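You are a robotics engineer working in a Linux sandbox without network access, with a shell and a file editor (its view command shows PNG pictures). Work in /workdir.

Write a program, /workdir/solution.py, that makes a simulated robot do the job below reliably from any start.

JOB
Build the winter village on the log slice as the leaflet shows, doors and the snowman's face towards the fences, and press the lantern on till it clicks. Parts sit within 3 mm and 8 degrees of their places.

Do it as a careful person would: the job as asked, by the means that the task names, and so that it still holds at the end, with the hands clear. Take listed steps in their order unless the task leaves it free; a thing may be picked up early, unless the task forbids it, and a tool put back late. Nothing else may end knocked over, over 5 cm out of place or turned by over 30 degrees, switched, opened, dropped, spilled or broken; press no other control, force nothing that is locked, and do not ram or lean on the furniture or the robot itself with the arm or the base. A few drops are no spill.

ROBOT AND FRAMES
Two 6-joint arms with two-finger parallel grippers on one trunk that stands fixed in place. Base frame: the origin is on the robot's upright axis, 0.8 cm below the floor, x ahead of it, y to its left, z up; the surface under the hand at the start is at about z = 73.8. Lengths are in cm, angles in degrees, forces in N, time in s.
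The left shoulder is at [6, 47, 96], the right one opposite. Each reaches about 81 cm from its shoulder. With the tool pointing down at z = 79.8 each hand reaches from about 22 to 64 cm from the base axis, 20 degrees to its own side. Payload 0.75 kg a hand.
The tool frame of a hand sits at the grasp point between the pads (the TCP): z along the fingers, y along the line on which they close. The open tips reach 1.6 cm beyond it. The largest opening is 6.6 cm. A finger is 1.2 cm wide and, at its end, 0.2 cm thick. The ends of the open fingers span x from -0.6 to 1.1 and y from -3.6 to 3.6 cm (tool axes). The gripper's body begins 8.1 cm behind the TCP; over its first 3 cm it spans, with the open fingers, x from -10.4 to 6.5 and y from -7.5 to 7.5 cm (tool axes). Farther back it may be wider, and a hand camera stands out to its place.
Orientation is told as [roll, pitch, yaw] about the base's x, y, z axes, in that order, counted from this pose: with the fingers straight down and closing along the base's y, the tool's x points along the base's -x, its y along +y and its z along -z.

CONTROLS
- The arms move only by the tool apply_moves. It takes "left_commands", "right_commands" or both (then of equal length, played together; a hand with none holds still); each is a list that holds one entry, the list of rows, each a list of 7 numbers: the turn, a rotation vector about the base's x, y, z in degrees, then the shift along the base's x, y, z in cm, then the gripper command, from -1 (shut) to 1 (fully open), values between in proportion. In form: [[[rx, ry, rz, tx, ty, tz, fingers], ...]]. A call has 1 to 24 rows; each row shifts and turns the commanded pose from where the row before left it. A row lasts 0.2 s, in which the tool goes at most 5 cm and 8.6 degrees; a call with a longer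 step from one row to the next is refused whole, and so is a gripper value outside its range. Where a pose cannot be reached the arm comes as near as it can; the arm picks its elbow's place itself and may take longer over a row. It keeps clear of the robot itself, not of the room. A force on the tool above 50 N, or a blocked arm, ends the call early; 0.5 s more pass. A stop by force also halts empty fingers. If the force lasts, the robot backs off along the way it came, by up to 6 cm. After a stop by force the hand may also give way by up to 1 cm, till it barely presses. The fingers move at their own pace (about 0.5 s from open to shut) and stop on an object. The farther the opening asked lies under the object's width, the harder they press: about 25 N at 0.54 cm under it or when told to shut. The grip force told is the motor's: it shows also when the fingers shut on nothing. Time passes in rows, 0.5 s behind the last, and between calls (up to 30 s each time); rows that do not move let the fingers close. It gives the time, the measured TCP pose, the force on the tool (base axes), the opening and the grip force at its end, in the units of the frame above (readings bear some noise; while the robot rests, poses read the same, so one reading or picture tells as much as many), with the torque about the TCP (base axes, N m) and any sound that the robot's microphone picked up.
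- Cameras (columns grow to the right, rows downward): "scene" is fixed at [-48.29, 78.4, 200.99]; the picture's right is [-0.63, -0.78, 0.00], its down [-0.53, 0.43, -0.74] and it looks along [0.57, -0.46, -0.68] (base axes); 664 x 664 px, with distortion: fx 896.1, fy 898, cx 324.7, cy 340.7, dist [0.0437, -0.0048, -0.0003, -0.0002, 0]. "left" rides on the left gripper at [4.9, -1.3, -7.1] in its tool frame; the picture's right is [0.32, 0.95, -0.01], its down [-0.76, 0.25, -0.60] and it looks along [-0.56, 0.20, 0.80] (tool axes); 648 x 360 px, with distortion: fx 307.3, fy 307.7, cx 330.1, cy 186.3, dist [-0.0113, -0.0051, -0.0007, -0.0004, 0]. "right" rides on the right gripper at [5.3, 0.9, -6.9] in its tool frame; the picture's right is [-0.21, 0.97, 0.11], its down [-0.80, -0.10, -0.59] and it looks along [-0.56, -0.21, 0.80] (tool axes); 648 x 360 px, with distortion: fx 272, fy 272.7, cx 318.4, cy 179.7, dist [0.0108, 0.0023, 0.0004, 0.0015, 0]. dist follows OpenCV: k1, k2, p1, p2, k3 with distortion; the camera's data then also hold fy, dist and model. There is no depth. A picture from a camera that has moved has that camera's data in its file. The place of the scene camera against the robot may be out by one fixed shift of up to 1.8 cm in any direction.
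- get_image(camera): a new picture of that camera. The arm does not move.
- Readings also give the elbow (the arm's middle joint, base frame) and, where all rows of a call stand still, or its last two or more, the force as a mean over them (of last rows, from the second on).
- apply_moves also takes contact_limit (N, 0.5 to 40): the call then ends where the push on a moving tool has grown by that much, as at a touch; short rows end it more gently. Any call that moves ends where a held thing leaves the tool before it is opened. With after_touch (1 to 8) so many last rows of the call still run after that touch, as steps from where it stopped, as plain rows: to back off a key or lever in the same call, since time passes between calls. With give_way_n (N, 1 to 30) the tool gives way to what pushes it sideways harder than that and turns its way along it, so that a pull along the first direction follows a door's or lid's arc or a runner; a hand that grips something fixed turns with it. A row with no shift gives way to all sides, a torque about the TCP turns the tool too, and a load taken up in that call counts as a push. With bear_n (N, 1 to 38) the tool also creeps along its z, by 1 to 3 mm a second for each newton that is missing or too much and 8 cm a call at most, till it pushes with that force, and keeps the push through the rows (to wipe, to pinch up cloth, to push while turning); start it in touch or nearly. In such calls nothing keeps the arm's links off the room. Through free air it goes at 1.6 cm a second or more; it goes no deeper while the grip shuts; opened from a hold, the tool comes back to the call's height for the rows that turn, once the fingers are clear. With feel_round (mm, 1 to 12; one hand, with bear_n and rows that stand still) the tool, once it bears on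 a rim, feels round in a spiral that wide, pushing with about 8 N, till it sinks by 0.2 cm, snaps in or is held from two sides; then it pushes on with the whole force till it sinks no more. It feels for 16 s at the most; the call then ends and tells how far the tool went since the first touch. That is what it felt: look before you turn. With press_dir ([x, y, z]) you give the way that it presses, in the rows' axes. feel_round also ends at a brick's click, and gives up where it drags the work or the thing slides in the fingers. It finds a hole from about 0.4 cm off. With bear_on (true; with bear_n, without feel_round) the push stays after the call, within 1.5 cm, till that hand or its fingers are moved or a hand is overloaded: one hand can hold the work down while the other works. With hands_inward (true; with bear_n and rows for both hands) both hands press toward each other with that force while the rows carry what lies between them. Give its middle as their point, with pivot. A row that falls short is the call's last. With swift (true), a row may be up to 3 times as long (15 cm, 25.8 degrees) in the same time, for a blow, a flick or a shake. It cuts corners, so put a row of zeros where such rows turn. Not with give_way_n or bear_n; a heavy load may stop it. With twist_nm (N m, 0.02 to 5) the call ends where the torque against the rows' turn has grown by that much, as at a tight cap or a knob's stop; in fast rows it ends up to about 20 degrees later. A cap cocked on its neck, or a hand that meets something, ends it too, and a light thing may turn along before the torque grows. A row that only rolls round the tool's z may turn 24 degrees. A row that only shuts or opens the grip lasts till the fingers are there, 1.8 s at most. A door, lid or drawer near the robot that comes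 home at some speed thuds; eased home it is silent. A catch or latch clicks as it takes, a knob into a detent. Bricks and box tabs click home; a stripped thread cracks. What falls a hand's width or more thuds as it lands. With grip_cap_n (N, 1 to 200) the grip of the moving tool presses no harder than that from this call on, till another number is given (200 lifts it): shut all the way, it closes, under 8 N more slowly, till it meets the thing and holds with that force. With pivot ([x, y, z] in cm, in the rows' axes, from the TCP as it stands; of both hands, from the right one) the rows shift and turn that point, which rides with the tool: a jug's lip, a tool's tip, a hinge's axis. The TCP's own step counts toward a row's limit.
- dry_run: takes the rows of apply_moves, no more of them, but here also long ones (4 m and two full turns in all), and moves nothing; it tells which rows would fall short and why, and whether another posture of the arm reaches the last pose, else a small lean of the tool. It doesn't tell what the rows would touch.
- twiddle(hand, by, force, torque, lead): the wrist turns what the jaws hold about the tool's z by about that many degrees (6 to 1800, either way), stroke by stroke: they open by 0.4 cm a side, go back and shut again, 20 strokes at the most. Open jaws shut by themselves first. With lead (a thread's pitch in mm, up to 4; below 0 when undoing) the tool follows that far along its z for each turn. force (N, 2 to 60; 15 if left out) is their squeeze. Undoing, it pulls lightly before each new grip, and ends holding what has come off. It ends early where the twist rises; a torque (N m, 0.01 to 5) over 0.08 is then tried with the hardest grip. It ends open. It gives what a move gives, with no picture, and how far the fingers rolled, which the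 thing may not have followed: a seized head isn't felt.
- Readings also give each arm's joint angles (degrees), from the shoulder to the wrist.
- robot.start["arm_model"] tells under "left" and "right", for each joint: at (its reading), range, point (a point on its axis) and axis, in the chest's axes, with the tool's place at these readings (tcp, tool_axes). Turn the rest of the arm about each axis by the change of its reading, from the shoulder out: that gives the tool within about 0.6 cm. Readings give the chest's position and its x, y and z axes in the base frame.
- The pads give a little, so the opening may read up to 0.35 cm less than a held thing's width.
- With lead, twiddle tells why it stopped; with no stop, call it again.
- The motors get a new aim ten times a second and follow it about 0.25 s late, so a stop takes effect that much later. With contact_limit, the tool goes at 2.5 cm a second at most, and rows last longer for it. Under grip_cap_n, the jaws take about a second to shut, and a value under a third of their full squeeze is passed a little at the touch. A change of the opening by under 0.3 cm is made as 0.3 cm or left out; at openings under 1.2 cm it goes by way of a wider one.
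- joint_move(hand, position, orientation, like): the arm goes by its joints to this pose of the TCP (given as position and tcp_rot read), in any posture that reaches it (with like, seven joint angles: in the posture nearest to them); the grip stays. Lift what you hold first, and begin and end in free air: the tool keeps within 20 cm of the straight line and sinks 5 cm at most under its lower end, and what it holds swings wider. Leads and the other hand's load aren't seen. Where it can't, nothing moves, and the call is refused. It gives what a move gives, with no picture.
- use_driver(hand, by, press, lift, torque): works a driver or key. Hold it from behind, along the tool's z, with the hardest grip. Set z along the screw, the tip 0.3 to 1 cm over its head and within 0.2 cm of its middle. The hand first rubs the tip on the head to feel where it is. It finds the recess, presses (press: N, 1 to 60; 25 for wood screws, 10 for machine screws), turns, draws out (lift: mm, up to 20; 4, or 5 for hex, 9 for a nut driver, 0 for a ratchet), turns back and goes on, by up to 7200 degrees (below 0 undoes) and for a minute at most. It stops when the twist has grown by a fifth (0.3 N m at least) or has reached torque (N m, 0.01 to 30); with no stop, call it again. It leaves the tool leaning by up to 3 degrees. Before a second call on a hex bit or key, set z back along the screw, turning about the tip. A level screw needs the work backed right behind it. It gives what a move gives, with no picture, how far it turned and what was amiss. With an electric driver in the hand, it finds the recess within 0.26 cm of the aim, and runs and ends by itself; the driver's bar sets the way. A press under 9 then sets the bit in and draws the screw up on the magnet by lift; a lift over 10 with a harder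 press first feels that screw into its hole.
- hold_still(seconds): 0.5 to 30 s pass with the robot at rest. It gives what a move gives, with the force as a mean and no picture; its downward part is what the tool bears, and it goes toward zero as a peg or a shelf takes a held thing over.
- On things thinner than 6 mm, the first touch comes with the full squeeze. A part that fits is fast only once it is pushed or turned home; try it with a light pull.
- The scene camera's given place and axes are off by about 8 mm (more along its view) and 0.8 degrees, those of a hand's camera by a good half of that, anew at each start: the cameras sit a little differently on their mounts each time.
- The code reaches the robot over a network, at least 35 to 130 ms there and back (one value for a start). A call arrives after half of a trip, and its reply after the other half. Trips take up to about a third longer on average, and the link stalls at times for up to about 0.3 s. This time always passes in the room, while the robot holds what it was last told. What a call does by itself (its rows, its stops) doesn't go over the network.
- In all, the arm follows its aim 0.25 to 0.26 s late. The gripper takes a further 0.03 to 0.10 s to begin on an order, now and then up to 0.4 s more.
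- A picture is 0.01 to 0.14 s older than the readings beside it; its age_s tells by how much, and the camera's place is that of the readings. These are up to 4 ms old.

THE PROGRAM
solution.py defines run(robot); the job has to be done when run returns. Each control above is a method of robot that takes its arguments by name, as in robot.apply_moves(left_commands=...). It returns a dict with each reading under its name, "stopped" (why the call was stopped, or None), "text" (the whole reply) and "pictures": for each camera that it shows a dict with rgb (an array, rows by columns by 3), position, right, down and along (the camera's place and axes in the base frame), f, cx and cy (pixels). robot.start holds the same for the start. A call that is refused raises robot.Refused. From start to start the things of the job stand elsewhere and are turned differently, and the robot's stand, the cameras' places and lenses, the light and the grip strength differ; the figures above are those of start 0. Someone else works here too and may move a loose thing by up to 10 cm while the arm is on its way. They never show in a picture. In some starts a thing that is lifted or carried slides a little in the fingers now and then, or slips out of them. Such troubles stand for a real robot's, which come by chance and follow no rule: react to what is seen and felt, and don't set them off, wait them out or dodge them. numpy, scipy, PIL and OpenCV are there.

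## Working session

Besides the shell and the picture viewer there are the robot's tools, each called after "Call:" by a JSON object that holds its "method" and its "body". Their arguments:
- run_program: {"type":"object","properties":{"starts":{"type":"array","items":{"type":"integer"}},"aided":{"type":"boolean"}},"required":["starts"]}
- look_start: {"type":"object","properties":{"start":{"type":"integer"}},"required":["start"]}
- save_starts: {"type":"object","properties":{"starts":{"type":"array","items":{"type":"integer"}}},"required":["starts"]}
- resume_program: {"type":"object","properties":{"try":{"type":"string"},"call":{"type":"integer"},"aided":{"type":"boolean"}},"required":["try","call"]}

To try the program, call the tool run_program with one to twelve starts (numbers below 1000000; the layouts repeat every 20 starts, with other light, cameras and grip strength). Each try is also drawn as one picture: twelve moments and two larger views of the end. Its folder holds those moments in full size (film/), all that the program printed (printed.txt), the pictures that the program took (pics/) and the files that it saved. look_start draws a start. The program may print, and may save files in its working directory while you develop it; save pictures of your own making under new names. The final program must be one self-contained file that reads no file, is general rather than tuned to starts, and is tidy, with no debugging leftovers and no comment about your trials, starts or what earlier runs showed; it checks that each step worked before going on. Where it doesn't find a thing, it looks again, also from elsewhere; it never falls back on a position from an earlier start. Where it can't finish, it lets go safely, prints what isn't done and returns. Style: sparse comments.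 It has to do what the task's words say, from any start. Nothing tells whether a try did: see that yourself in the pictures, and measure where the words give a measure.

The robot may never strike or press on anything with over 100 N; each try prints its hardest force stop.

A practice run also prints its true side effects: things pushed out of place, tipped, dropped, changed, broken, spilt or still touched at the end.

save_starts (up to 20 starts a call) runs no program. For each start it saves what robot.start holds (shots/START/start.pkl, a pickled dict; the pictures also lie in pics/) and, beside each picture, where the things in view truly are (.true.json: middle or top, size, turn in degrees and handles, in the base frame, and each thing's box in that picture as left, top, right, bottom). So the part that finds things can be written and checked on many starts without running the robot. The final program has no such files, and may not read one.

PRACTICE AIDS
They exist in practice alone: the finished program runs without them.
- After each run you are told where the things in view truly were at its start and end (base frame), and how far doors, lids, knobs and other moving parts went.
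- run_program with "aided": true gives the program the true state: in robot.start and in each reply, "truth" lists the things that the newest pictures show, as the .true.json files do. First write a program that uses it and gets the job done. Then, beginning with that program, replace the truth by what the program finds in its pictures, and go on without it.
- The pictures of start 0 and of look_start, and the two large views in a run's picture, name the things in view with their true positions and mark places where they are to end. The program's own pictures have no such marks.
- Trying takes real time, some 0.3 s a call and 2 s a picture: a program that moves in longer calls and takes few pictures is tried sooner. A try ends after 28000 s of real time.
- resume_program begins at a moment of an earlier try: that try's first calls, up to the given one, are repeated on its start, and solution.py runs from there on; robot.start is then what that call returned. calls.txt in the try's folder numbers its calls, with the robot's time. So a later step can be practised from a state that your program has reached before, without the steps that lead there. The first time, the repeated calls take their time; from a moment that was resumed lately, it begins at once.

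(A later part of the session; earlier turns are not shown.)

Call:
{"method": "run_program", "body": {"starts": [22,25,28,32,33,36,37,39,23,30,34,38], "aided": true}}

```text
start 22: the program ran to its end; ended at 1054 s after 684 calls; force stops 0; side effects: none; picture: runs/014_start22/film.png
truly, at the start (base frame, cm): log slice middle [44.1, 12.2, 75.2], turned -86.0 degrees; white church middle [58.2, 31.2, 76.6], turned 6.0 degrees; white tower middle [34.9, 41.7, 78.6], turned -20.0 degrees; red cottage middle [54.3, -15.0, 76.3], turned -120.0 degrees; blue church roof middle [48.5, 34.1, 75.5], turned -50.0 degrees; brown cottage roof middle [45.5, -16.1, 75.5], turned 76.0 degrees; blue spire middle [45.7, -25.4, 76.5], turned -5.0 degrees; tall green fir middle [39.3, 44.5, 78.4], turned -158.0 degrees; tall green fir middle [54.8, -23.5, 78.4], turned 104.0 degrees; small teal spruce middle [58.8, 40.4, 77.4], turned -131.0 degrees; small teal spruce middle [48.5, 44.2, 77.4], turned -6.0 degrees; snowman body middle [38.8, -21.2, 76.4], turned -92.0 degrees; snowman head middle [36.5, -15.6, 75.6], turned -55.0 degrees; top hat middle [32.1, -21.3, 74.9], turned 74.0 degrees; lamp post middle [40.8, 34.8, 76.5], turned 46.0 degrees; short picket fence middle [33.0, 33.8, 76.1], turned 150.0 degrees
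truly, at the end (base frame, cm): log slice middle [44.6, 12.0, 75.2], turned -85.0 degrees; white church middle [50.6, 12.2, 78.2], turned -85.0 degrees; white tower middle [50.3, 16.5, 80.2], turned -85.0 degrees; red cottage middle [46.0, 1.6, 77.9], turned -85.0 degrees; blue church roof middle [50.6, 12.1, 81.5], turned 95.0 degrees; brown cottage roof middle [46.0, 1.6, 80.9], turned 95.0 degrees; blue spire middle [50.3, 16.5, 86.5], turned -5.0 degrees; tall green fir middle [47.7, 22.9, 80.0], turned -113.0 degrees; tall green fir middle [52.4, 4.9, 80.0], turned 42.0 degrees; small teal spruce middle [39.3, 1.4, 79.0], turned -73.0 degrees; small teal spruce middle [40.6, 23.9, 79.0], turned 93.0 degrees; snowman body middle [43.1, 8.4, 78.0], turned -4.0 degrees; snowman head middle [42.8, 8.4, 81.1], turned -86.0 degrees; top hat middle [43.1, 8.4, 82.9], turned 151.0 degrees; lamp post middle [42.8, 16.4, 78.9], turned 2.0 degrees; short picket fence middle [36.0, 16.3, 77.7], turned -85.0 degrees

start 25: the program ran to its end; ended at 1288 s after 798 calls; force stops 0; side effects: none; picture: runs/014_start25/film.png
truly, at the start (base frame, cm): log slice middle [49.9, 8.7, 75.9], turned -103.0 degrees; white church middle [62.9, 26.8, 77.3], turned -4.0 degrees; white tower middle [43.3, -26.0, 79.3], turned 15.0 degrees; red cottage middle [55.0, -14.7, 77.0], turned 18.0 degrees; blue church roof middle [53.7, 29.6, 76.2], turned 69.0 degrees; brown cottage roof middle [46.2, -19.3, 76.2], turned -154.0 degrees; blue spire middle [57.3, 39.3, 77.2], turned 48.0 degrees; tall green fir middle [51.3, 39.1, 79.1], turned -101.0 degrees; tall green fir middle [51.5, -29.8, 79.1], turned 101.0 degrees; small teal spruce middle [43.3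, 44.2, 78.1], turned 126.0 degrees; small teal spruce middle [68.2, 36.1, 78.1], turned 18.0 degrees; snowman body middle [38.5, -24.1, 77.1], turned 70.0 degrees; snowman head middle [37.2, -18.2, 76.3], turned -117.0 degrees; lamp post middle [49.2, 32.5, 77.2], turned -139.0 degrees; short picket fence middle [40.8, 30.2, 76.8], turned 81.0 degrees; short picket fence middle [32.7, -12.9, 76.8], turned 82.0 degrees
truly, at the end (base frame, cm): log slice middle [50.4, 8.3, 75.9], turned -101.0 degrees; white church middle [56.2, 6.8, 78.9], turned -101.0 degrees; white tower middle [57.1, 11.0, 80.9], turned -101.0 degrees; red cottage middle [48.8, -2.1, 78.6], turned -101.0 degrees; blue church roof middle [56.2, 6.8, 82.2], turned -101.0 degrees; brown cottage roof middle [48.8, -2.1, 81.6], turned -101.0 degrees; blue spire middle [57.1, 11.0, 87.2], turned 166.0 degrees; tall green fir middle [56.4, 17.8, 80.7], turned -87.0 degrees; tall green fir middle [56.0, -0.8, 80.7], turned 26.0 degrees; small teal spruce middle [49.9, 20.8, 79.7], turned -132.0 degrees; small teal spruce middle [42.3, -0.5, 79.7], turned -9.0 degrees; snowman body middle [48.0, 5.2, 78.7], turned 45.0 degrees; snowman head middle [47.6, 5.3, 81.8], turned -102.0 degrees; top hat middle [48.0, 5.3, 83.6], turned -77.0 degrees; lamp post middle [49.8, 13.0, 79.6], turned 151.0 degrees; short picket fence middle [43.4, 14.8, 78.4], turned 79.0 degrees

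start 28: the program ran to its end; ended at 1238 s after 784 calls; force stops 0; side effects: none; picture: runs/014_start28/film.png
truly, at the start (base frame, cm): log slice middle [39.5, -12.5, 74.8], turned -105.0 degrees; white church middle [54.1, 7.8, 76.1], turned -59.0 degrees; white tower middle [57.4, 21.0, 78.2], turned -111.0 degrees; red cottage middle [48.3, -35.0, 75.8], turned 157.0 degrees; blue church roof middle [48.8, 13.8, 75.1], turned -2.0 degrees; brown cottage roof middle [39.6, -34.1, 75.1], turned 102.0 degrees; blue spire middle [34.5, 25.7, 76.1], turned -61.0 degrees; tall green fir middle [42.6, 24.4, 77.9], turned 8.0 degrees; tall green fir middle [43.9, -44.3, 77.9], turned -40.0 degrees; small teal spruce middle [50.3, 22.5, 76.9], turned -84.0 degrees; small teal spruce middle [35.6, -46.8, 76.9], turned 176.0 degrees; snowman body middle [28.5, -41.2, 75.9], turned -107.0 degrees; snowman head middle [29.1, -35.8, 75.1], turned 147.0 degrees; top hat middle [22.4, -39.3, 74.5], turned 42.0 degrees; lamp post middle [41.5, 14.1, 76.1], turned -16.0 degrees; short picket fence middle [33.7, 14.0, 75.7], turned 84.0 degrees
truly, at the end (base frame, cm): log slice middle [40.4, -12.1, 74.8], turned -105.0 degrees; white church middle [46.1, -14.0, 77.7], turned -105.0 degrees; white tower middle [47.3, -9.8, 79.8], turned -105.0 degrees; red cottage middle [38.2, -22.3, 77.4], turned -105.0 degrees; blue church roof middle [46.1, -14.0, 81.1], turned -106.0 degrees; brown cottage roof middle [38.2, -22.3, 80.5], turned 74.0 degrees; blue spire middle [47.3, -9.8, 86.1], turned 145.0 degrees; tall green fir middle [47.1, -3.0, 79.5], turned 115.0 degrees; tall green fir middle [45.3, -21.5, 79.5], turned 14.0 degrees; small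 teal spruce middle [40.7, 0.5, 78.5], turned 15.0 degrees; small teal spruce middle [31.8, -20.3, 78.5], turned 171.0 degrees; snowman body middle [37.8, -15.0, 77.5], turned -49.0 degrees; snowman head middle [37.4, -14.9, 80.6], turned -105.0 degrees; top hat middle [37.7, -15.0, 82.4], turned 143.0 degrees; lamp post middle [40.1, -7.4, 78.5], turned -75.0 degrees; short picket fence middle [33.8, -5.1, 77.3], turned -105.0 degrees

start 32: the program ran to its end; ended at 1109 s after 727 calls; force stops 0; side effects: none; picture: runs/014_start32/film.png
truly, at the start (base frame, cm): log slice middle [45.0, 4.4, 75.7], turned -86.0 degrees; white church middle [59.2, 23.5, 77.1], turned 105.0 degrees; white tower middle [40.6, -32.0, 79.1], turned -107.0 degrees; red cottage middle [52.1, -18.6, 76.8], turned 3.0 degrees; blue church roof middle [50.0, 25.9, 76.0], turned -134.0 degrees; brown cottage roof middle [43.9, -17.6, 76.0], turned 61.0 degrees; blue spire middle [53.9, 35.3, 77.0], turned -37.0 degrees; tall green fir middle [46.2, 36.4, 78.9], turned 160.0 degrees; tall green fir middle [51.0, -30.1, 78.9], turned -27.0 degrees; small teal spruce middle [36.8, 37.5, 77.9], turned -104.0 degrees; small teal spruce middle [59.5, 38.1, 77.9], turned 74.0 degrees; snowman body middle [33.8, -26.4, 76.9], turned -85.0 degrees; snowman head middle [35.2, -21.1, 76.1], turned -144.0 degrees; top hat middle [23.8, -27.8, 75.4], turned 99.0 degrees; lamp post middle [43.4, 29.7, 77.0], turned 42.0 degrees; short picket fence middle [37.1, 27.9, 76.6], turned -137.0 degrees
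truly, at the end (base frame, cm): log slice middle [45.6, 4.3, 75.7], turned -86.0 degrees; white church middle [51.6, 4.4, 78.7], turned -86.0 degrees; white tower middle [51.3, 8.8, 80.7], turned -86.0 degrees; red cottage middle [46.9, -6.1, 78.4], turned -86.0 degrees; brown cottage roof middle [46.9, -6.0, 81.4], turned -86.0 degrees; tall green fir middle [48.8, 15.1, 80.5], turned -156.0 degrees; tall green fir middle [53.4, -2.9, 80.5], turned 138.0 degrees; small teal spruce middle [40.2, -6.3, 79.5], turned -39.0 degrees; small teal spruce middle [41.7, 16.3, 79.5], turned 110.0 degrees; snowman body middle [44.1, 0.7, 78.5], turned 44.0 degrees; snowman head middle [43.7, 0.7, 81.6], turned -85.0 degrees; lamp post middle [43.8, 8.7, 79.4], turned -53.0 degrees; short picket fence middle [37.1, 8.7, 78.2], turned -86.0 degrees; short picket fence middle [37.7, 0.9, 78.2], turned 94.0 degrees; yellow lantern middle [43.8, 8.7, 83.1], turned -169.0 degrees; folded green t-shirt middle [65.4, -49.7, 76.4], turned -98.0 degrees

start 33: the program ran to its end; ended at 1370 s after 857 calls; force stops 0; side effects: none; picture: runs/014_start33/film.png
truly, at the start (base frame, cm): log slice middle [46.2, -2.4, 76.2], turned -57.0 degrees; white church middle [51.3, 23.8, 77.6], turned 99.0 degrees; white tower middle [56.0, -33.6, 79.6], turned -130.0 degrees; red cottage middle [60.7, -17.2, 77.3], turned 132.0 degrees; blue church roof middle [42.2, 21.6, 76.5], turned -51.0 degrees; brown cottage roof middle [53.1, -25.3, 76.5], turned -94.0 degrees; blue spire middle [24.7, 30.4, 77.5], turned -9.0 degrees; tall green fir middle [30.1, 31.2, 79.4], turned 97.0 degrees; tall green fir middle [64.3, -28.2, 79.4], turned 131.0 degrees; small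 teal spruce middle [48.3, 32.8, 78.4], turned -18.0 degrees; small teal spruce middle [38.0, 31.9, 78.4], turned 65.0 degrees; snowman body middle [48.0, -31.7, 77.4], turned -116.0 degrees; snowman head middle [44.0, -27.7, 76.6], turned -120.0 degrees; top hat middle [40.9, -34.9, 75.9], turned -146.0 degrees; lamp post middle [33.7, 22.6, 77.5], turned 107.0 degrees; short picket fence middle [26.2, 19.8, 77.1], turned 90.0 degrees
truly, at the end (base frame, cm): log slice middle [46.5, -2.4, 76.2], turned -55.0 degrees; white church middle [51.7, 0.7, 79.2], turned -56.0 degrees; white tower middle [49.2, 4.3, 81.2], turned -55.0 degrees; red cottage middle [52.9, -10.7, 78.9], turned -55.0 degrees; blue church roof middle [51.6, 0.7, 82.5], turned 124.0 degrees; brown cottage roof middle [52.9, -10.7, 81.9], turned -56.0 degrees; blue spire middle [49.2, 4.3, 87.5], turned 94.0 degrees; tall green fir middle [43.9, 8.5, 81.0], turned -175.0 degrees; tall green fir middle [56.9, -4.7, 81.0], turned -146.0 degrees; small teal spruce middle [47.2, -14.3, 80.0], turned -56.0 degrees; small teal spruce middle [37.2, 6.0, 80.0], turned 117.0 degrees; snowman body middle [47.0, -6.3, 79.0], turned -51.0 degrees; snowman head middle [46.7, -6.5, 82.1], turned -56.0 degrees; top hat middle [47.0, -6.3, 83.9], turned 173.0 degrees; lamp post middle [42.8, 0.5, 79.9], turned -105.0 degrees; short picket fence middle [41.4, -9.3, 78.7], turned -56.0 degrees

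start 36: the program ran to its end; ended at 1409 s after 871 calls; force stops 0; side effects: none; picture: runs/014_start36/film.png
truly, at the start (base frame, cm): log slice middle [47.1, 13.2, 74.9], turned -95.0 degrees; white church middle [57.7, 32.8, 76.2], turned 88.0 degrees; white tower middle [29.4, 42.7, 78.3], turned -150.0 degrees; red cottage middle [58.9, -8.5, 75.9], turned 130.0 degrees; blue church roof middle [46.0, 35.2, 75.2], turned 72.0 degrees; brown cottage roof middle [50.4, -12.5, 75.2], turned -55.0 degrees; blue spire middle [46.1, 46.8, 76.2], turned -13.0 degrees; tall green fir middle [36.1, 44.1, 78.0], turned -147.0 degrees; tall green fir middle [62.7, -20.2, 78.0], turned 112.0 degrees; small teal spruce middle [54.2, 47.1, 77.0], turned 41.0 degrees; small teal spruce middle [52.9, -21.2, 77.0], turned 118.0 degrees; snowman body middle [44.6, -23.5, 76.0], turned 179.0 degrees; snowman head middle [42.2, -14.4, 75.2], turned 147.0 degrees; top hat middle [37.8, -25.0, 74.6], turned -107.0 degrees; lamp post middle [39.7, 35.2, 76.2], turned 49.0 degrees; short picket fence middle [34.1, 30.9, 75.8], turned -179.0 degrees
truly, at the end (base frame, cm): log slice middle [48.3, 14.4, 74.9], turned -93.0 degrees; white church middle [54.3, 13.7, 77.8], turned -93.0 degrees; white tower middle [54.5, 18.1, 79.9], turned -93.0 degrees; red cottage middle [48.2, 3.9, 77.5], turned -93.0 degrees; blue church roof middle [54.2, 13.7, 81.2], turned 87.0 degrees; brown cottage roof middle [48.2, 3.9, 80.6], turned 87.0 degrees; blue spire middle [54.5, 18.1, 86.2], turned 112.0 degrees; tall green fir middle [52.9, 24.7, 79.6], turned -61.0 degrees; tall green fir middle [55.1, 6.3, 79.6], turned -62.0 degrees; small teal spruce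 middle [45.9, 26.7, 78.6], turned 103.0 degrees; small teal spruce middle [41.5, 4.5, 78.6], turned -152.0 degrees; snowman body middle [46.3, 11.0, 77.6], turned 112.0 degrees; snowman head middle [46.0, 11.0, 80.7], turned -95.0 degrees; top hat middle [46.4, 11.0, 82.5], turned 24.0 degrees; lamp post middle [47.1, 19.0, 78.6], turned 165.0 degrees; short picket fence middle [40.4, 19.8, 77.4], turned 87.0 degrees

start 37: the program ran to its end; ended at 1478 s after 927 calls; force stops 0; side effects: none; picture: runs/014_start37/film.png
truly, at the start (base frame, cm): log slice middle [44.3, 18.7, 75.3], turned -97.0 degrees; white church middle [53.0, 40.7, 76.6], turned -78.0 degrees; white tower middle [53.7, -15.3, 78.7], turned -36.0 degrees; red cottage middle [55.9, -5.5, 76.3], turned 73.0 degrees; blue church roof middle [44.2, 41.0, 75.6], turned 34.0 degrees; brown cottage roof middle [48.5, -7.6, 75.6], turned -11.0 degrees; blue spire middle [29.0, 47.9, 76.6], turned -85.0 degrees; tall green fir middle [35.3, 50.5, 78.4], turned 172.0 degrees; tall green fir middle [58.3, -17.2, 78.4], turned -34.0 degrees; small teal spruce middle [44.7, 49.0, 77.4], turned 40.0 degrees; small teal spruce middle [50.1, 50.6, 77.4], turned -82.0 degrees; snowman body middle [45.2, -17.8, 76.4], turned -84.0 degrees; snowman head middle [41.3, -8.6, 75.6], turned 88.0 degrees; top hat middle [35.0, -16.5, 75.0], turned 7.0 degrees; lamp post middle [37.7, 41.2, 76.6], turned -100.0 degrees; short picket fence middle [32.0, 38.2, 76.2], turned -76.0 degrees
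truly, at the end (base frame, cm): log slice middle [44.8, 18.7, 75.3], turned -97.0 degrees; white church middle [50.7, 17.6, 78.2], turned -97.0 degrees; white tower middle [51.2, 21.9, 80.3], turned -97.0 degrees; red cottage middle [44.0, 8.3, 77.9], turned -97.0 degrees; blue church roof middle [50.7, 17.6, 81.6], turned -97.0 degrees; brown cottage roof middle [44.0, 8.2, 81.0], turned 83.0 degrees; tall green fir middle [50.0, 28.7, 80.0], turned -112.0 degrees; tall green fir middle [50.9, 10.1, 80.0], turned 59.0 degrees; small teal spruce middle [37.4, 9.3, 79.0], turned -118.0 degrees; small teal spruce middle [43.2, 31.2, 79.0], turned 24.0 degrees; snowman body middle [42.6, 15.5, 78.0], turned -75.0 degrees; snowman head middle [42.2, 15.5, 81.1], turned -97.0 degrees; top hat middle [42.6, 15.4, 82.9], turned -6.0 degrees; lamp post middle [43.8, 23.3, 79.0], turned 137.0 degrees; short picket fence middle [37.2, 24.7, 77.8], turned 83.0 degrees; short picket fence middle [36.3, 16.9, 77.8], turned -96.0 degrees

start 39: the program ran to its end; ended at 1325 s after 850 calls; force stops 0; side effects: none; picture: runs/014_start39/film.png
truly, at the start (base frame, cm): log slice middle [49.9, 3.2, 76.3], turned -99.0 degrees; white church middle [62.9, 26.2, 77.6], turned -2.0 degrees; white tower middle [60.7, 35.5, 79.7], turned 154.0 degrees; red cottage middle [61.7, -19.0, 77.3], turned 134.0 degrees; blue church roof middle [52.5, 26.8, 76.6], turned -54.0 degrees; brown cottage roof middle [52.1, -18.9, 76.6], turned -37.0 degrees; blue spire middle [53.8, 37.4, 77.6], turned -177.0 degrees; tall green fir middle [46.3, 35.4, 79.5], turned 162.0 degrees; tall green fir middle [62.0, -27.8, 79.5], turned -110.0 degrees; small teal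 spruce middle [34.5, 38.5, 78.5], turned 4.0 degrees; small teal spruce middle [53.1, -27.0, 78.5], turned -51.0 degrees; snowman body middle [48.0, -29.3, 77.4], turned -11.0 degrees; snowman head middle [47.0, -20.7, 76.6], turned 94.0 degrees; top hat middle [37.5, -31.6, 76.0], turned -126.0 degrees; lamp post middle [45.0, 29.5, 77.6], turned -126.0 degrees; short picket fence middle [36.7, 27.3, 77.2], turned -46.0 degrees
truly, at the end (base frame, cm): log slice middle [46.6, 5.4, 76.3], turned -91.0 degrees; white church middle [52.6, 4.9, 79.2], turned -91.0 degrees; white tower middle [52.8, 9.3, 81.3], turned -1.0 degrees; red cottage middle [46.9, -5.1, 78.9], turned -91.0 degrees; blue church roof middle [52.6, 4.9, 82.6], turned 89.0 degrees; brown cottage roof middle [46.8, -5.1, 82.0], turned -91.0 degrees; blue spire middle [52.7, 9.3, 87.6], turned -173.0 degrees; tall green fir middle [50.9, 15.8, 81.1], turned -100.0 degrees; tall green fir middle [53.6, -2.6, 81.1], turned -79.0 degrees; small teal spruce middle [44.0, 17.7, 80.1], turned 140.0 degrees; small teal spruce middle [40.2, -4.6, 80.1], turned 133.0 degrees; snowman body middle [44.8, 2.0, 79.0], turned 77.0 degrees; snowman head middle [44.4, 2.0, 82.2], turned -92.0 degrees; top hat middle [44.7, 2.0, 83.9], turned -171.0 degrees; lamp post middle [45.2, 10.0, 80.0], turned 175.0 degrees; short picket fence middle [38.6, 10.6, 78.8], turned 89.0 degrees

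start 23: the program ran to its end; ended at 1178 s after 731 calls; force stops 0; side effects: none; picture: runs/014_start23/film.png
truly, at the start (base frame, cm): log slice middle [40.9, 11.7, 75.6], turned -101.0 degrees; white church middle [50.8, 34.8, 76.9], turned -159.0 degrees; white tower middle [42.0, 44.2, 79.0], turned 53.0 degrees; red cottage middle [55.8, -6.3, 76.6], turned 142.0 degrees; blue church roof middle [40.1, 35.5, 75.9], turned -89.0 degrees; brown cottage roof middle [45.5, -10.3, 75.9], turned -2.0 degrees; blue spire middle [49.3, -18.0, 76.9], turned 93.0 degrees; tall green fir middle [32.5, 42.9, 78.8], turned 177.0 degrees; tall green fir middle [54.2, -19.7, 78.8], turned 159.0 degrees; small teal spruce middle [26.6, 43.8, 77.8], turned 63.0 degrees; small teal spruce middle [50.5, 46.3, 77.8], turned -179.0 degrees; snowman body middle [42.3, -20.0, 76.7], turned -157.0 degrees; snowman head middle [38.1, -13.2, 75.9], turned 68.0 degrees; top hat middle [31.1, -22.3, 75.3], turned -128.0 degrees; lamp post middle [33.9, 37.1, 76.9], turned -22.0 degrees; short picket fence middle [28.4, 33.8, 76.5], turned 0.0 degrees
truly, at the end (base frame, cm): log slice middle [41.4, 11.9, 75.6], turned -101.0 degrees; white church middle [47.2, 10.3, 78.5], turned -101.0 degrees; white tower middle [48.0, 14.6, 80.6], turned -101.0 degrees; red cottage middle [39.9, 1.5, 78.2], turned -101.0 degrees; blue church roof middle [47.3, 10.3, 81.9], turned 79.0 degrees; brown cottage roof middle [39.9, 1.5, 81.3], turned -101.0 degrees; blue spire middle [48.0, 14.6, 86.9], turned -154.0 degrees; tall green fir middle [47.3, 21.4, 80.4], turned -4.0 degrees; tall green fir middle [47.0, 2.8, 80.4], turned -68.0 degrees; small teal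 spruce middle [33.4, 3.0, 79.4], turned -172.0 degrees; small teal spruce middle [40.8, 24.4, 79.4], turned -130.0 degrees; snowman body middle [39.0, 8.7, 78.3], turned 46.0 degrees; snowman head middle [38.6, 8.8, 81.5], turned -103.0 degrees; top hat middle [39.0, 8.8, 83.3], turned -170.0 degrees; lamp post middle [40.8, 16.6, 79.3], turned -153.0 degrees; short picket fence middle [34.3, 18.3, 78.1], turned 79.0 degrees

start 30: the program ran to its end; ended at 1228 s after 752 calls; force stops 0; side effects: none; picture: runs/014_start30/film.png
truly, at the start (base frame, cm): log slice middle [44.1, 8.3, 74.4], turned -70.0 degrees; white church middle [52.8, 32.4, 75.8], turned 128.0 degrees; white tower middle [48.9, -23.5, 77.8], turned -161.0 degrees; red cottage middle [57.6, -9.3, 75.5], turned 108.0 degrees; blue church roof middle [43.7, 32.9, 74.7], turned 38.0 degrees; brown cottage roof middle [49.0, -14.8, 74.7], turned -18.0 degrees; blue spire middle [42.1, 45.4, 75.7], turned -136.0 degrees; tall green fir middle [33.1, 45.7, 77.6], turned -40.0 degrees; tall green fir middle [56.6, -23.0, 77.6], turned -29.0 degrees; small teal spruce middle [27.3, 40.1, 76.6], turned 142.0 degrees; small teal spruce middle [52.2, 43.3, 76.6], turned 92.0 degrees; snowman body middle [40.9, -22.0, 75.6], turned 6.0 degrees; snowman head middle [42.3, -14.3, 74.8], turned -151.0 degrees; top hat middle [32.1, -24.4, 74.1], turned 8.0 degrees; lamp post middle [35.7, 35.0, 75.7], turned 101.0 degrees; short picket fence middle [27.9, 31.9, 75.3], turned 29.0 degrees
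truly, at the end (base frame, cm): log slice middle [44.6, 8.5, 74.4], turned -70.0 degrees; white church middle [50.4, 10.1, 77.4], turned -70.0 degrees; white tower middle [48.9, 14.3, 79.4], turned -70.0 degrees; red cottage middle [48.7, -1.2, 77.1], turned -70.0 degrees; blue church roof middle [50.4, 10.1, 80.7], turned -70.0 degrees; brown cottage roof middle [48.7, -1.2, 80.1], turned -70.0 degrees; blue spire middle [48.9, 14.3, 85.7], turned 152.0 degrees; tall green fir middle [44.8, 19.7, 79.2], turned 130.0 degrees; tall green fir middle [54.0, 3.6, 79.2], turned -172.0 degrees; small teal spruce middle [42.3, -3.2, 78.2], turned -120.0 degrees; small teal spruce middle [37.6, 18.9, 78.2], turned 88.0 degrees; snowman body middle [44.1, 4.6, 77.2], turned 76.0 degrees; snowman head middle [43.7, 4.4, 80.3], turned -71.0 degrees; top hat middle [44.1, 4.5, 82.1], turned -108.0 degrees; lamp post middle [41.6, 12.2, 78.1], turned -21.0 degrees; short picket fence middle [35.2, 10.3, 76.9], turned 110.0 degrees

start 34: the program ran to its end; ended at 1161 s after 757 calls; force stops 0; side effects: none; picture: runs/014_start34/film.png
truly, at the start (base frame, cm): log slice middle [54.9, 3.6, 75.3], turned -87.0 degrees; white church middle [61.1, 27.0, 76.6], turned 131.0 degrees; white tower middle [60.5, -28.9, 78.7], turned -171.0 degrees; red cottage middle [66.2, -17.4, 76.3], turned -79.0 degrees; blue church roof middle [52.6, 31.6, 75.6], turned 77.0 degrees; brown cottage roof middle [60.0, -18.7, 75.6], turned 29.0 degrees; blue spire middle [35.5, 38.6, 76.6], turned 158.0 degrees; tall green fir middle [42.7, 39.2, 78.5], turned -109.0 degrees; tall green fir middle [66.8, -28.2, 78.5], turned 104.0 degrees; small teal spruce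 middle [51.0, 41.3, 77.5], turned -79.0 degrees; small teal spruce middle [62.2, 38.6, 77.5], turned -53.0 degrees; snowman body middle [53.1, -25.4, 76.4], turned -24.0 degrees; snowman head middle [50.6, -19.8, 75.6], turned -73.0 degrees; top hat middle [46.5, -26.9, 75.0], turned 110.0 degrees; lamp post middle [45.9, 30.2, 76.6], turned 74.0 degrees; short picket fence middle [39.9, 27.5, 76.2], turned 47.0 degrees
truly, at the end (base frame, cm): log slice middle [52.0, 5.6, 75.3], turned -81.0 degrees; white church middle [58.0, 6.1, 78.2], turned -81.0 degrees; white tower middle [57.3, 10.4, 80.3], turned -81.0 degrees; red cottage middle [54.0, -4.7, 77.9], turned -81.0 degrees; blue church roof middle [58.0, 6.2, 81.6], turned 99.0 degrees; brown cottage roof middle [54.0, -4.7, 81.0], turned -81.0 degrees; blue spire middle [57.3, 10.4, 86.6], turned 52.0 degrees; tall green fir middle [54.4, 16.6, 80.1], turned 88.0 degrees; tall green fir middle [60.3, -1.0, 80.1], turned 103.0 degrees; small teal spruce middle [47.2, 17.2, 79.1], turned 82.0 degrees; small teal spruce middle [47.3, -5.4, 79.1], turned -126.0 degrees; snowman body middle [50.7, 1.9, 78.0], turned 30.0 degrees; snowman head middle [50.3, 1.8, 81.2], turned -82.0 degrees; top hat middle [50.7, 1.9, 82.9], turned 72.0 degrees; lamp post middle [49.8, 9.8, 79.0], turned 16.0 degrees; short picket fence middle [43.1, 9.3, 77.8], turned 99.0 degrees

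start 38: the program ran to its end; ended at 1030 s after 662 calls; force stops 0; side effects: none; picture: runs/014_start38/film.png
truly, at the start (base frame, cm): log slice middle [45.6, 8.9, 75.8], turned -70.0 degrees; white church middle [57.7, 30.3, 77.2], turned 87.0 degrees; white tower middle [33.6, 38.3, 79.2], turned 152.0 degrees; red cottage middle [58.2, -12.4, 76.9], turned 135.0 degrees; blue church roof middle [47.6, 30.2, 76.1], turned 43.0 degrees; brown cottage roof middle [50.5, -14.6, 76.1], turned 74.0 degrees; blue spire middle [45.0, 40.9, 77.1], turned -158.0 degrees; tall green fir middle [38.3, 41.6, 79.0], turned -82.0 degrees; tall green fir middle [60.2, -22.5, 79.0], turned 76.0 degrees; small teal spruce middle [53.9, -23.8, 78.0], turned -120.0 degrees; small teal spruce middle [57.5, 40.5, 78.0], turned -50.0 degrees; snowman body middle [42.6, -26.0, 77.0], turned 168.0 degrees; snowman head middle [43.5, -20.0, 76.2], turned 41.0 degrees; top hat middle [38.4, -26.9, 75.5], turned -40.0 degrees; lamp post middle [40.1, 32.2, 77.1], turned -67.0 degrees; short picket fence middle [31.7, 31.0, 76.7], turned 124.0 degrees
truly, at the end (base frame, cm): log slice middle [46.3, 8.8, 75.8], turned -71.0 degrees; white church middle [52.1, 10.4, 78.8], turned -71.0 degrees; white tower middle [50.7, 14.6, 80.8], turned -70.0 degrees; red cottage middle [50.3, -0.9, 78.5], turned -71.0 degrees; blue church roof middle [52.1, 10.4, 82.1], turned -71.0 degrees; brown cottage roof middle [50.3, -0.8, 81.5], turned 110.0 degrees; blue spire middle [50.7, 14.6, 87.1], turned -80.0 degrees; tall green fir middle [46.6, 20.0, 80.6], turned -3.0 degrees; tall green fir middle [55.7, 3.9, 80.6], turned 154.0 degrees; small teal spruce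 middle [43.9, -2.8, 79.6], turned -15.0 degrees; small teal spruce middle [39.4, 19.3, 79.6], turned -89.0 degrees; snowman body middle [45.8, 4.9, 78.6], turned 46.0 degrees; snowman head middle [45.4, 4.8, 81.7], turned -70.0 degrees; top hat middle [45.8, 5.0, 83.5], turned 42.0 degrees; lamp post middle [43.4, 12.6, 79.5], turned -173.0 degrees; short picket fence middle [37.0, 10.8, 78.3], turned -71.0 degrees
```

```bash
cd /workdir && wc -l dev/src/*.py && python3 dev/summ.py 014 | head -100
```

```text
  104 dev/src/10_geom.py
   87 dev/src/20_shapes.py
   64 dev/src/25_parts.py
  254 dev/src/30_vision.py
  156 dev/src/35_find.py
  204 dev/src/40_arm.py
  334 dev/src/45_site.py
  199 dev/src/50_survey.py
  150 dev/src/55_plan.py
  262 dev/src/60_handle.py
  109 dev/src/70_job.py
 1923 total
22 ['683', '1049', '42'] 354:bodR0/35 a2
23 ['730', '1174', '51'] 146:cotR1/20* lost; 483:lanL0/0 a2; 636:sprL0/5 a2
25 ['797', '1284', '58'] survey search tower 4 2.18 ; 273:brorooR1/25 a2; 316:blurooL0/30 a3; 452:heaR0/35 lost; 583:lanL0/10 [the held thing left th]
28 ['783', '1235', '55'] survey search tower 4 0.89 ; 251:towL0/15* lost; 669:sprL0/10 a2
30 ['751', '1223', '53'] survey search fence 4 1.51 ; 331:blurooL0/0 lost
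32 ['726', '1104', '46'] 93:fenL0/0 a2; 477:lamposL0/5 a2
33 ['856', '1366', '67'] 344:bodR0/10 lost; 539:firL0/5 lost; 553:firL0/5 lost; 568:firL0/5 lost; 583:firL0/5 lost; 625:firR0/-30 lost; 641:firR0/-30 lost; 656:firR0/-30 lost
34 ['756', '1156', '68'] 447:heaR0/25 a2; 552:lanR0/40 [the held thing left th]
36 ['870', '1405', '65'] 566:firR0/-40 a4 lost; 658:firR1/-45 [the held thing left th] DROP lost; 773:sprR0/20 a2
37 ['926', '1474', '64'] survey search fir 4 1.14 ; 725:firL0/5 lost
38 ['661', '1025', '43'] 
39 ['849', '1320', '60'] survey search tower 4 1.58 ; 221:chuL0/20 a2; 380:bodR0/15 a9; 521:heaR0/-15 lost
```

```bash
cd /workdir && cat dev/src/70_job.py dev/src/50_survey.py
```

```text
# ---------------------------------------------------------------- the job

def sits(site, place, part):
    """Whether the part's known pose is that of its place."""
    miss = inverse(place.pose(site.slice)) @ part.pose
    offset = carried(miss, part.shape.middle[None])[0] - part.shape.middle
    turned = abs(wrap(heading(miss), 2 * np.pi / (1 if part.kind.mark else len(part.kind.turns))))
    note('  sits', part.name, offset * 10, 'tilt', np.arccos(min(miss[2, 2], 1)) / DEG, 'turned', turned / DEG)
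    return (length(offset[:2]) < 0.3 and -0.4 < offset[2] < 0.22 and miss[2, 2] > np.cos(6 * DEG)
            and (turned < 5 * DEG or part.kind.round and not part.kind.mark))


def check(site, part):
    """Looks where a part is that should be standing at its known pose."""
    views = look_around(site, part.middle, [(17, -35, 15), (17, 45, 15)])
    if site.bears(part) and site.track_slice(views) < SLICE_SEEN:
        sight_slice(site)
    if not track(site, part, views, firmness(2, 5, .15, .15), (0.4, 1)):
        find_again(site, part)
    elif part.kind.round:
        face_front(site, part, views)


def make_sure(site, place):
    """Looks at the part in a place, and builds again what no longer sits."""
    check(site, place.part)
    if not sits(site, place, place.part):
        place.part = None
        if place.base:
            make_sure(site, place.base)
        assemble(site, place)


def assemble(site, place):
    for _ in range(7):
        part, move = next_move(site, place)
        note('PLAN', part.name, move.arm.name, 'cost', move.cost, 'grip', move.grip, 'lean', np.arcsin(-move.grasp[2, 0]) / DEG, 'rest' if move.rest is not None else '')
        if not np.isfinite(move.cost):
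            if draw_near(site):
                continue
            raise Unfinished(f'no hand can bring the {part.name} to its place')
        known = carry(site, part, place, move)
        latched = place.name == 'lantern' and site.clicked
        if not latched:
            (check if known else find_again)(site, part)
        if latched or sits(site, place, part):
            place.part = part
            return
        if site.bears(part) or known and move.rest is None:
            sight_slice(site)
            if place.base:
                make_sure(site, place.base)
    raise Unfinished(f'the {place.name} does not go into its place')


def fix_lantern(site, place):
    """Presses the lantern till it clicks. From then on it is one piece with its post."""
    for _ in range(3):
        if not site.clicked:
            press_home(site, place.part)
        if site.clicked:
            break
        make_sure(site, place)
    else:
        raise Unfinished('the lantern does not click')
    site.parts.remove(place.part)
    site.places.remove(place)
    place.base.name = place.base.part.name = 'lamp'
    make_sure(site, place.base)


def build(site):
    calibrate(site)
    survey(site)
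    draw_near(site)
    for place in list(site.places):
        assemble(site, place)
        if place.name == 'lantern':
            fix_lantern(site, place)
    note('PLAN inspection left cost 0 grip 0 lean 0')
    for place in site.places:
        if all(other.base is not place for other in site.places):
            make_sure(site, place)


def stand_clear(site):
    """Rests what a hand still holds on whatever is under it, and takes the hand away."""
    arm = site.busy
    if arm and arm.load:
        part = arm.load
        if arm.still_holds():
            arm.go(raised(arm.tool, 0.3 - max(site.relief(part).gap(carried(part.pose, part.shape.skin), 0), 0)), trust=0)
            touch_down(arm)
        withdraw(arm, part, arm.width + 1.5)
    if arm:
        site.park(arm)


def run(robot):
    site = Site(robot)
    for stage in (build, stand_clear):
        try:
            stage(site)
        except (Unfinished, robot.Refused) as reason:
            note('UNFINISHED', reason)
            missing = ', '.join(place.name for place in site.places if not place.part)
            print(f'Not finished: {reason}. Not in place: {missing or "nothing"}. Lantern clicked: {site.clicked}.')


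# ---------------------------------------------------------------- looking for parts

@functools.cache
def rests(name):
    """The attitudes in which a part can lie on a level spot, upright first, each at many headings."""
    shape, kind = SHAPES[name], KINDS[name]
    planes = ConvexHull(shape.corners).equations
    centre = shape.skin[:, 2].mean() * UP
    heights = -planes @ np.r_[centre, 1]
    feet = centre + heights[:, None] * planes[:, :3]
    steady = np.max(feet @ planes[:, :3].T + planes[:, 3], 1) < 1e-3
    alike = np.eye(4)[None] if kind.round and kind.mark else kind.turns
    downs, found = [-UP, UP], [turn(2, np.arange(0, 360 / len(kind.turns), 22.5) * DEG)]
    if name == 'hat':
        found.append(raised(turn(0, np.pi), shape.high[2])[None])
    for index in sorted(np.flatnonzero(steady), key=heights.__getitem__):
        down = planes[index, :3]
        if np.max(carried(alike, down[None]) @ np.transpose(downs)) < 0.9:
            downs.append(down)
            tipped = motion([*unit(np.cross(down, -UP)) * np.arccos(-down[2]), 0, 0, heights[index]]) @ shift(-centre)
            found.append(turn(2, np.arange(0, 360, 22.5) * DEG) @ tipped)
    return found


def colour_code(site, views):
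    for view in views:
        view.encode(site.slice, site.mat)
        view.tables = view.arm.tables
    return views


def look_over_mat(site):
    views = []
    for arm in site.arms[::-1]:
        side = -np.sign(arm.shoulder[1])
        for x, y, *wish in [(27, 8, 24, -110, 0), (27, -8, 22, -120, 10), (31, -10, 22, -45, 20), (27, 8, 22, -45, 20),
                            (27, 0, 28, 0, -15), (27, 8, 22, 30, 20), (27, -8, 22, 30, 20), (14, -11, 22, 45, -15),
                            (14, -11, 22, 130, 5), (31, -10, 22, 120, 10), (27, 8, 24, 110, 0)]:
            views.append(site.look_at(arm, carried(site.mat, np.array([[side * x, y, 2]]))[0], *wish))
    return colour_code(site, [view for view in views if view])


def look_around(site, target, wishes):
    """Views of a spot from the arm that is at work, or else from the nearer one."""
    arm = min(site.arms, key=lambda arm: length(target - arm.shoulder) - 12 * (arm is site.busy))
    return colour_code(site, [view for view in (site.look_at(arm, target, *wish) for wish in wishes) if view])


def sight_slice(site):
    """Finds the slice anew, wherever it has got to."""
    views = look_around(site, site.slice[:3, 3], [(26, 45, 10), (28, 0, 0), (24, -40, 20)])
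    S, _, met = max((find_slice(view, site.slice) for view in views), key=lambda found: found[2], default=(None, None, 0))
    if met > 0.35:
        site.move_slice(shift([*S[:2, 3], site.slice[2, 3]]) @ turn(2, heading(S)))
    if site.track_slice(views) < SLICE_SEEN:
        raise Unfinished('the log slice is lost from sight')


def face_front(site, part, views):
    """Turns a part's pose to where its door or nose is seen. False if that is not clear."""
    if not part.kind.mark:
        return True
    first, last, aside, colours = part.kind.mark
    points = np.linspace(first, last, 5) + np.array([0, -aside, aside])[:, None, None] * [1, 0, 0]
    turns = turn(2, np.arange(0, 360, 3) * DEG) if part.kind.round else part.kind.turns
    totals, counts = np.full(len(turns), 0.4), np.full(len(turns), 2.0)
    for view in site.focused(views, part):
        eye = carried(inverse(part.pose), view.pose[None, :3, 3])[0]
        pixels = view.pixels(carried(part.pose @ turns[:, None], points))
        marks = carried(turns, points[0]).reshape(-1, 3)
        seen = sample(view.clear, pixels).all(1) & (length(pixels[:, 1] - pixels[:, 2]) > 6)
        seen &= ~part.shape.hides(eye, marks + 0.4 * unit(eye - marks)).reshape(seen.shape)
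        seen &= part.kind.round | (unit(eye @ turns[:, :3, :3] - first)[:, 1:2] < -0.2)
        tone = np.log(sample(view.smooth, pixels) + 15) @ colours
        totals += np.sum(np.clip(tone[:, 0] - tone[:, 1:].max(1), -0.1, 0.7) * seen, 1)
        counts += seen.sum(1)
    scores = totals / counts
    best = turns[scores.argmax()]
    away = wrap(heading(turns) - heading(best))
    near = abs(away) < 40 * DEG
    lead = scores.max() - scores[~near].max()
    note('   front', part.name, 'lead', lead, scores.max(), heading(best) / DEG)
    if lead > 0.15 or scores.max() > scores[0] + 0.1:
        part.pose = part.pose @ best @ turn(2, np.average(away, weights=near * np.maximum(scores - scores.max() / 2, 1e-9)))
    return lead > 0.15


def likeliest(site, name, views, spots, lying):
    """The best pose of a part on one of the spots, and its score against a sure one."""
    others = [hull for part in site.parts for hull in part.hulls()]
    views = [view.without(others) for view in views] if lying else views
    spots = spots[Relief(others).height(spots, 0.6) == 0]
    spots[:, 2] = Relief(site.ground()).height(spots)
    found = []
    for attitudes in rests(name)[:None if lying else 1]:
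        found += candidates(views, SHAPES[name], spots, attitudes)
    if name == 'lamp post':
        found += candidates(views, SHAPES[name], spots + RECESS * UP, rests(name)[0])
    found = [(score, T) for score, T in found if not any(map(Part(name, T).overlaps, site.parts))]
    score, T = max(found, key=lambda candidate: candidate[0], default=(0, None))
    return T, score / KINDS[name].sure


def sureness(part, views, T, met):
    """How sure a fit is, by its colours or by its edges; 1 is sure."""
    return max(judge(views, part.shape, T) / part.kind.sure, (met - 0.25) / 0.3)


def refit(site, part, views):
    """Fits a part that may be tilted, sunk in or propped up. Gives how sure that is."""
    views = site.focused(views, part)
    scatter = np.random.default_rng(0).normal(size=(20, 6)) * [.2, .2, .2, .4, .4, .4]
    starts = nudged(part.pose @ shift(part.shape.middle), scatter) @ shift(-part.shape.middle)
    level = fit(views, part.shape.edges, part.pose, firmness(.3, 10, .3, .1), [3, 2, 2])
    free = max((fit(views, part.shape.edges, start, firmness(10, 10, .4, .4), [8, 5, 3, 2, 2])
                for start in [part.pose, *starts]), key=lambda found: found[2])
    part.pose, _, met = free if free[2] > level[2] + 0.07 else level
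    note('   refit', level[2], free[2], change(level[0], free[0]) / ([DEG] * 3 + [.1] * 3), judge(views, part.shape, part.pose) / part.kind.sure)
    return sureness(part, views, part.pose, met)


ALL_ROUND = [(17, -110, 5), (17, -40, 20), (20, 0, -15), (17, 40, 20), (17, 115, 5)]


def search_near(site, part, span):
    """Looks closely round where a part is thought to be, and gives it the pose found. False if there is none."""
    middle = np.r_[part.middle[:2], min(part.middle[2], site.slice[2, 3] + 4)]
    views = look_around(site, middle, [(distance + span / 2, yaw, lean) for distance, yaw, lean in ALL_ROUND])
    if not views:
        return False
    steps = np.arange(-span, span, 0.7)
    T, score = likeliest(site, part.name, views, middle + grid(steps, steps, [0]), True)
    note('  search', part.name, span, score, T is not None and (T[:3, 3], T[2, 2]))
    guesses = [Part(part.name, pose) for pose in (T, part.pose) if pose is not None]
    scores = [refit(site, guess, views) for guess in guesses]
    if max(scores) < 0.45:
        return False
    part.pose = guesses[np.argmax(scores)].pose
    clear = face_front(site, part, views)
    if span > 4 and not (clear and max(scores) > 1 and length(part.middle - middle) < 8 and part.pose[2, 2] > 0.99):
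        return search_near(site, part, 4)
    return max(scores) > 0.7


def search_mat(site, part, views):
    """Finds a part anywhere on or beside the mat."""
    spots = carried(site.mat, grid(np.arange(-48, 48, .7), np.arange(-24, 20, .7), [0]))
    for lying in (False, True, True):
        T, score = likeliest(site, part.name, views, spots, lying)
        note('  found', part.name, score, T is not None and T[:3, 3])
        if T is None:
            continue
        part.pose = T
        spots = spots[length(spots[:, :2] - part.middle[:2]) > 3]
        if score > 1 and not lying and face_front(site, part, best_views(views, part.middle, 12)) or search_near(site, part, 4):
            return True
    return False


def survey(site):
    views = look_over_mat(site)
    site.home, site.mat = site.slice, find_mat(views[::2], site.slice)
    colour_code(site, views)
    for arm in site.arms:
        arm.tables[None] = paint_table([view for view in views if view.arm is arm])
    for name in sorted((place.name for place in site.places), key=list(KINDS).index):
        part = Part(name, None)
        if not (search_mat(site, part, views) or search_mat(site, part, look_over_mat(site))):
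            raise Unfinished(f'the {name} cannot be found')
        site.parts.append(part)
        if name == 'lamp post':
            site.post_hole = part.hulls()[0]


def track(site, part, views, prior, spans=(0.4,)):
    """Fits a part near its known pose. False if it is not there."""
    views = site.focused(views, part)
    if not views:
        return False
    starts = [part.pose] + [slide_to_edges(views, part.shape, part.pose, span) for span in spans]
    if part.kind.round:
        starts = [shift((start - part.pose)[:3, 3]) @ part.pose for start in starts]
    fits = [fit(views, part.shape.edges, start, prior, [5, 3, 2, 2]) for start in starts]
    T, _, met = max(fits, key=lambda found: found[2] + 0.04 * (found is fits[0]))
    score = sureness(part, views, T, met)
    note('   track', part.name, 'met %.2f judge %.2f' % (met, judge(views, part.shape, T) / part.kind.sure), change(part.pose, T) / ([DEG] * 3 + [.1] * 3))
    if score > 0.75:
        part.pose = T
    return score > 0.75


def find_again(site, part):
    """Looks for a part that is not where it was, in ever wider circles."""
    site.parts.remove(part)
    if not (search_near(site, part, 16) or search_mat(site, part, look_over_mat(site))):
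        raise Unfinished(f'the {part.name} cannot be found')
    site.parts.append(part)
```

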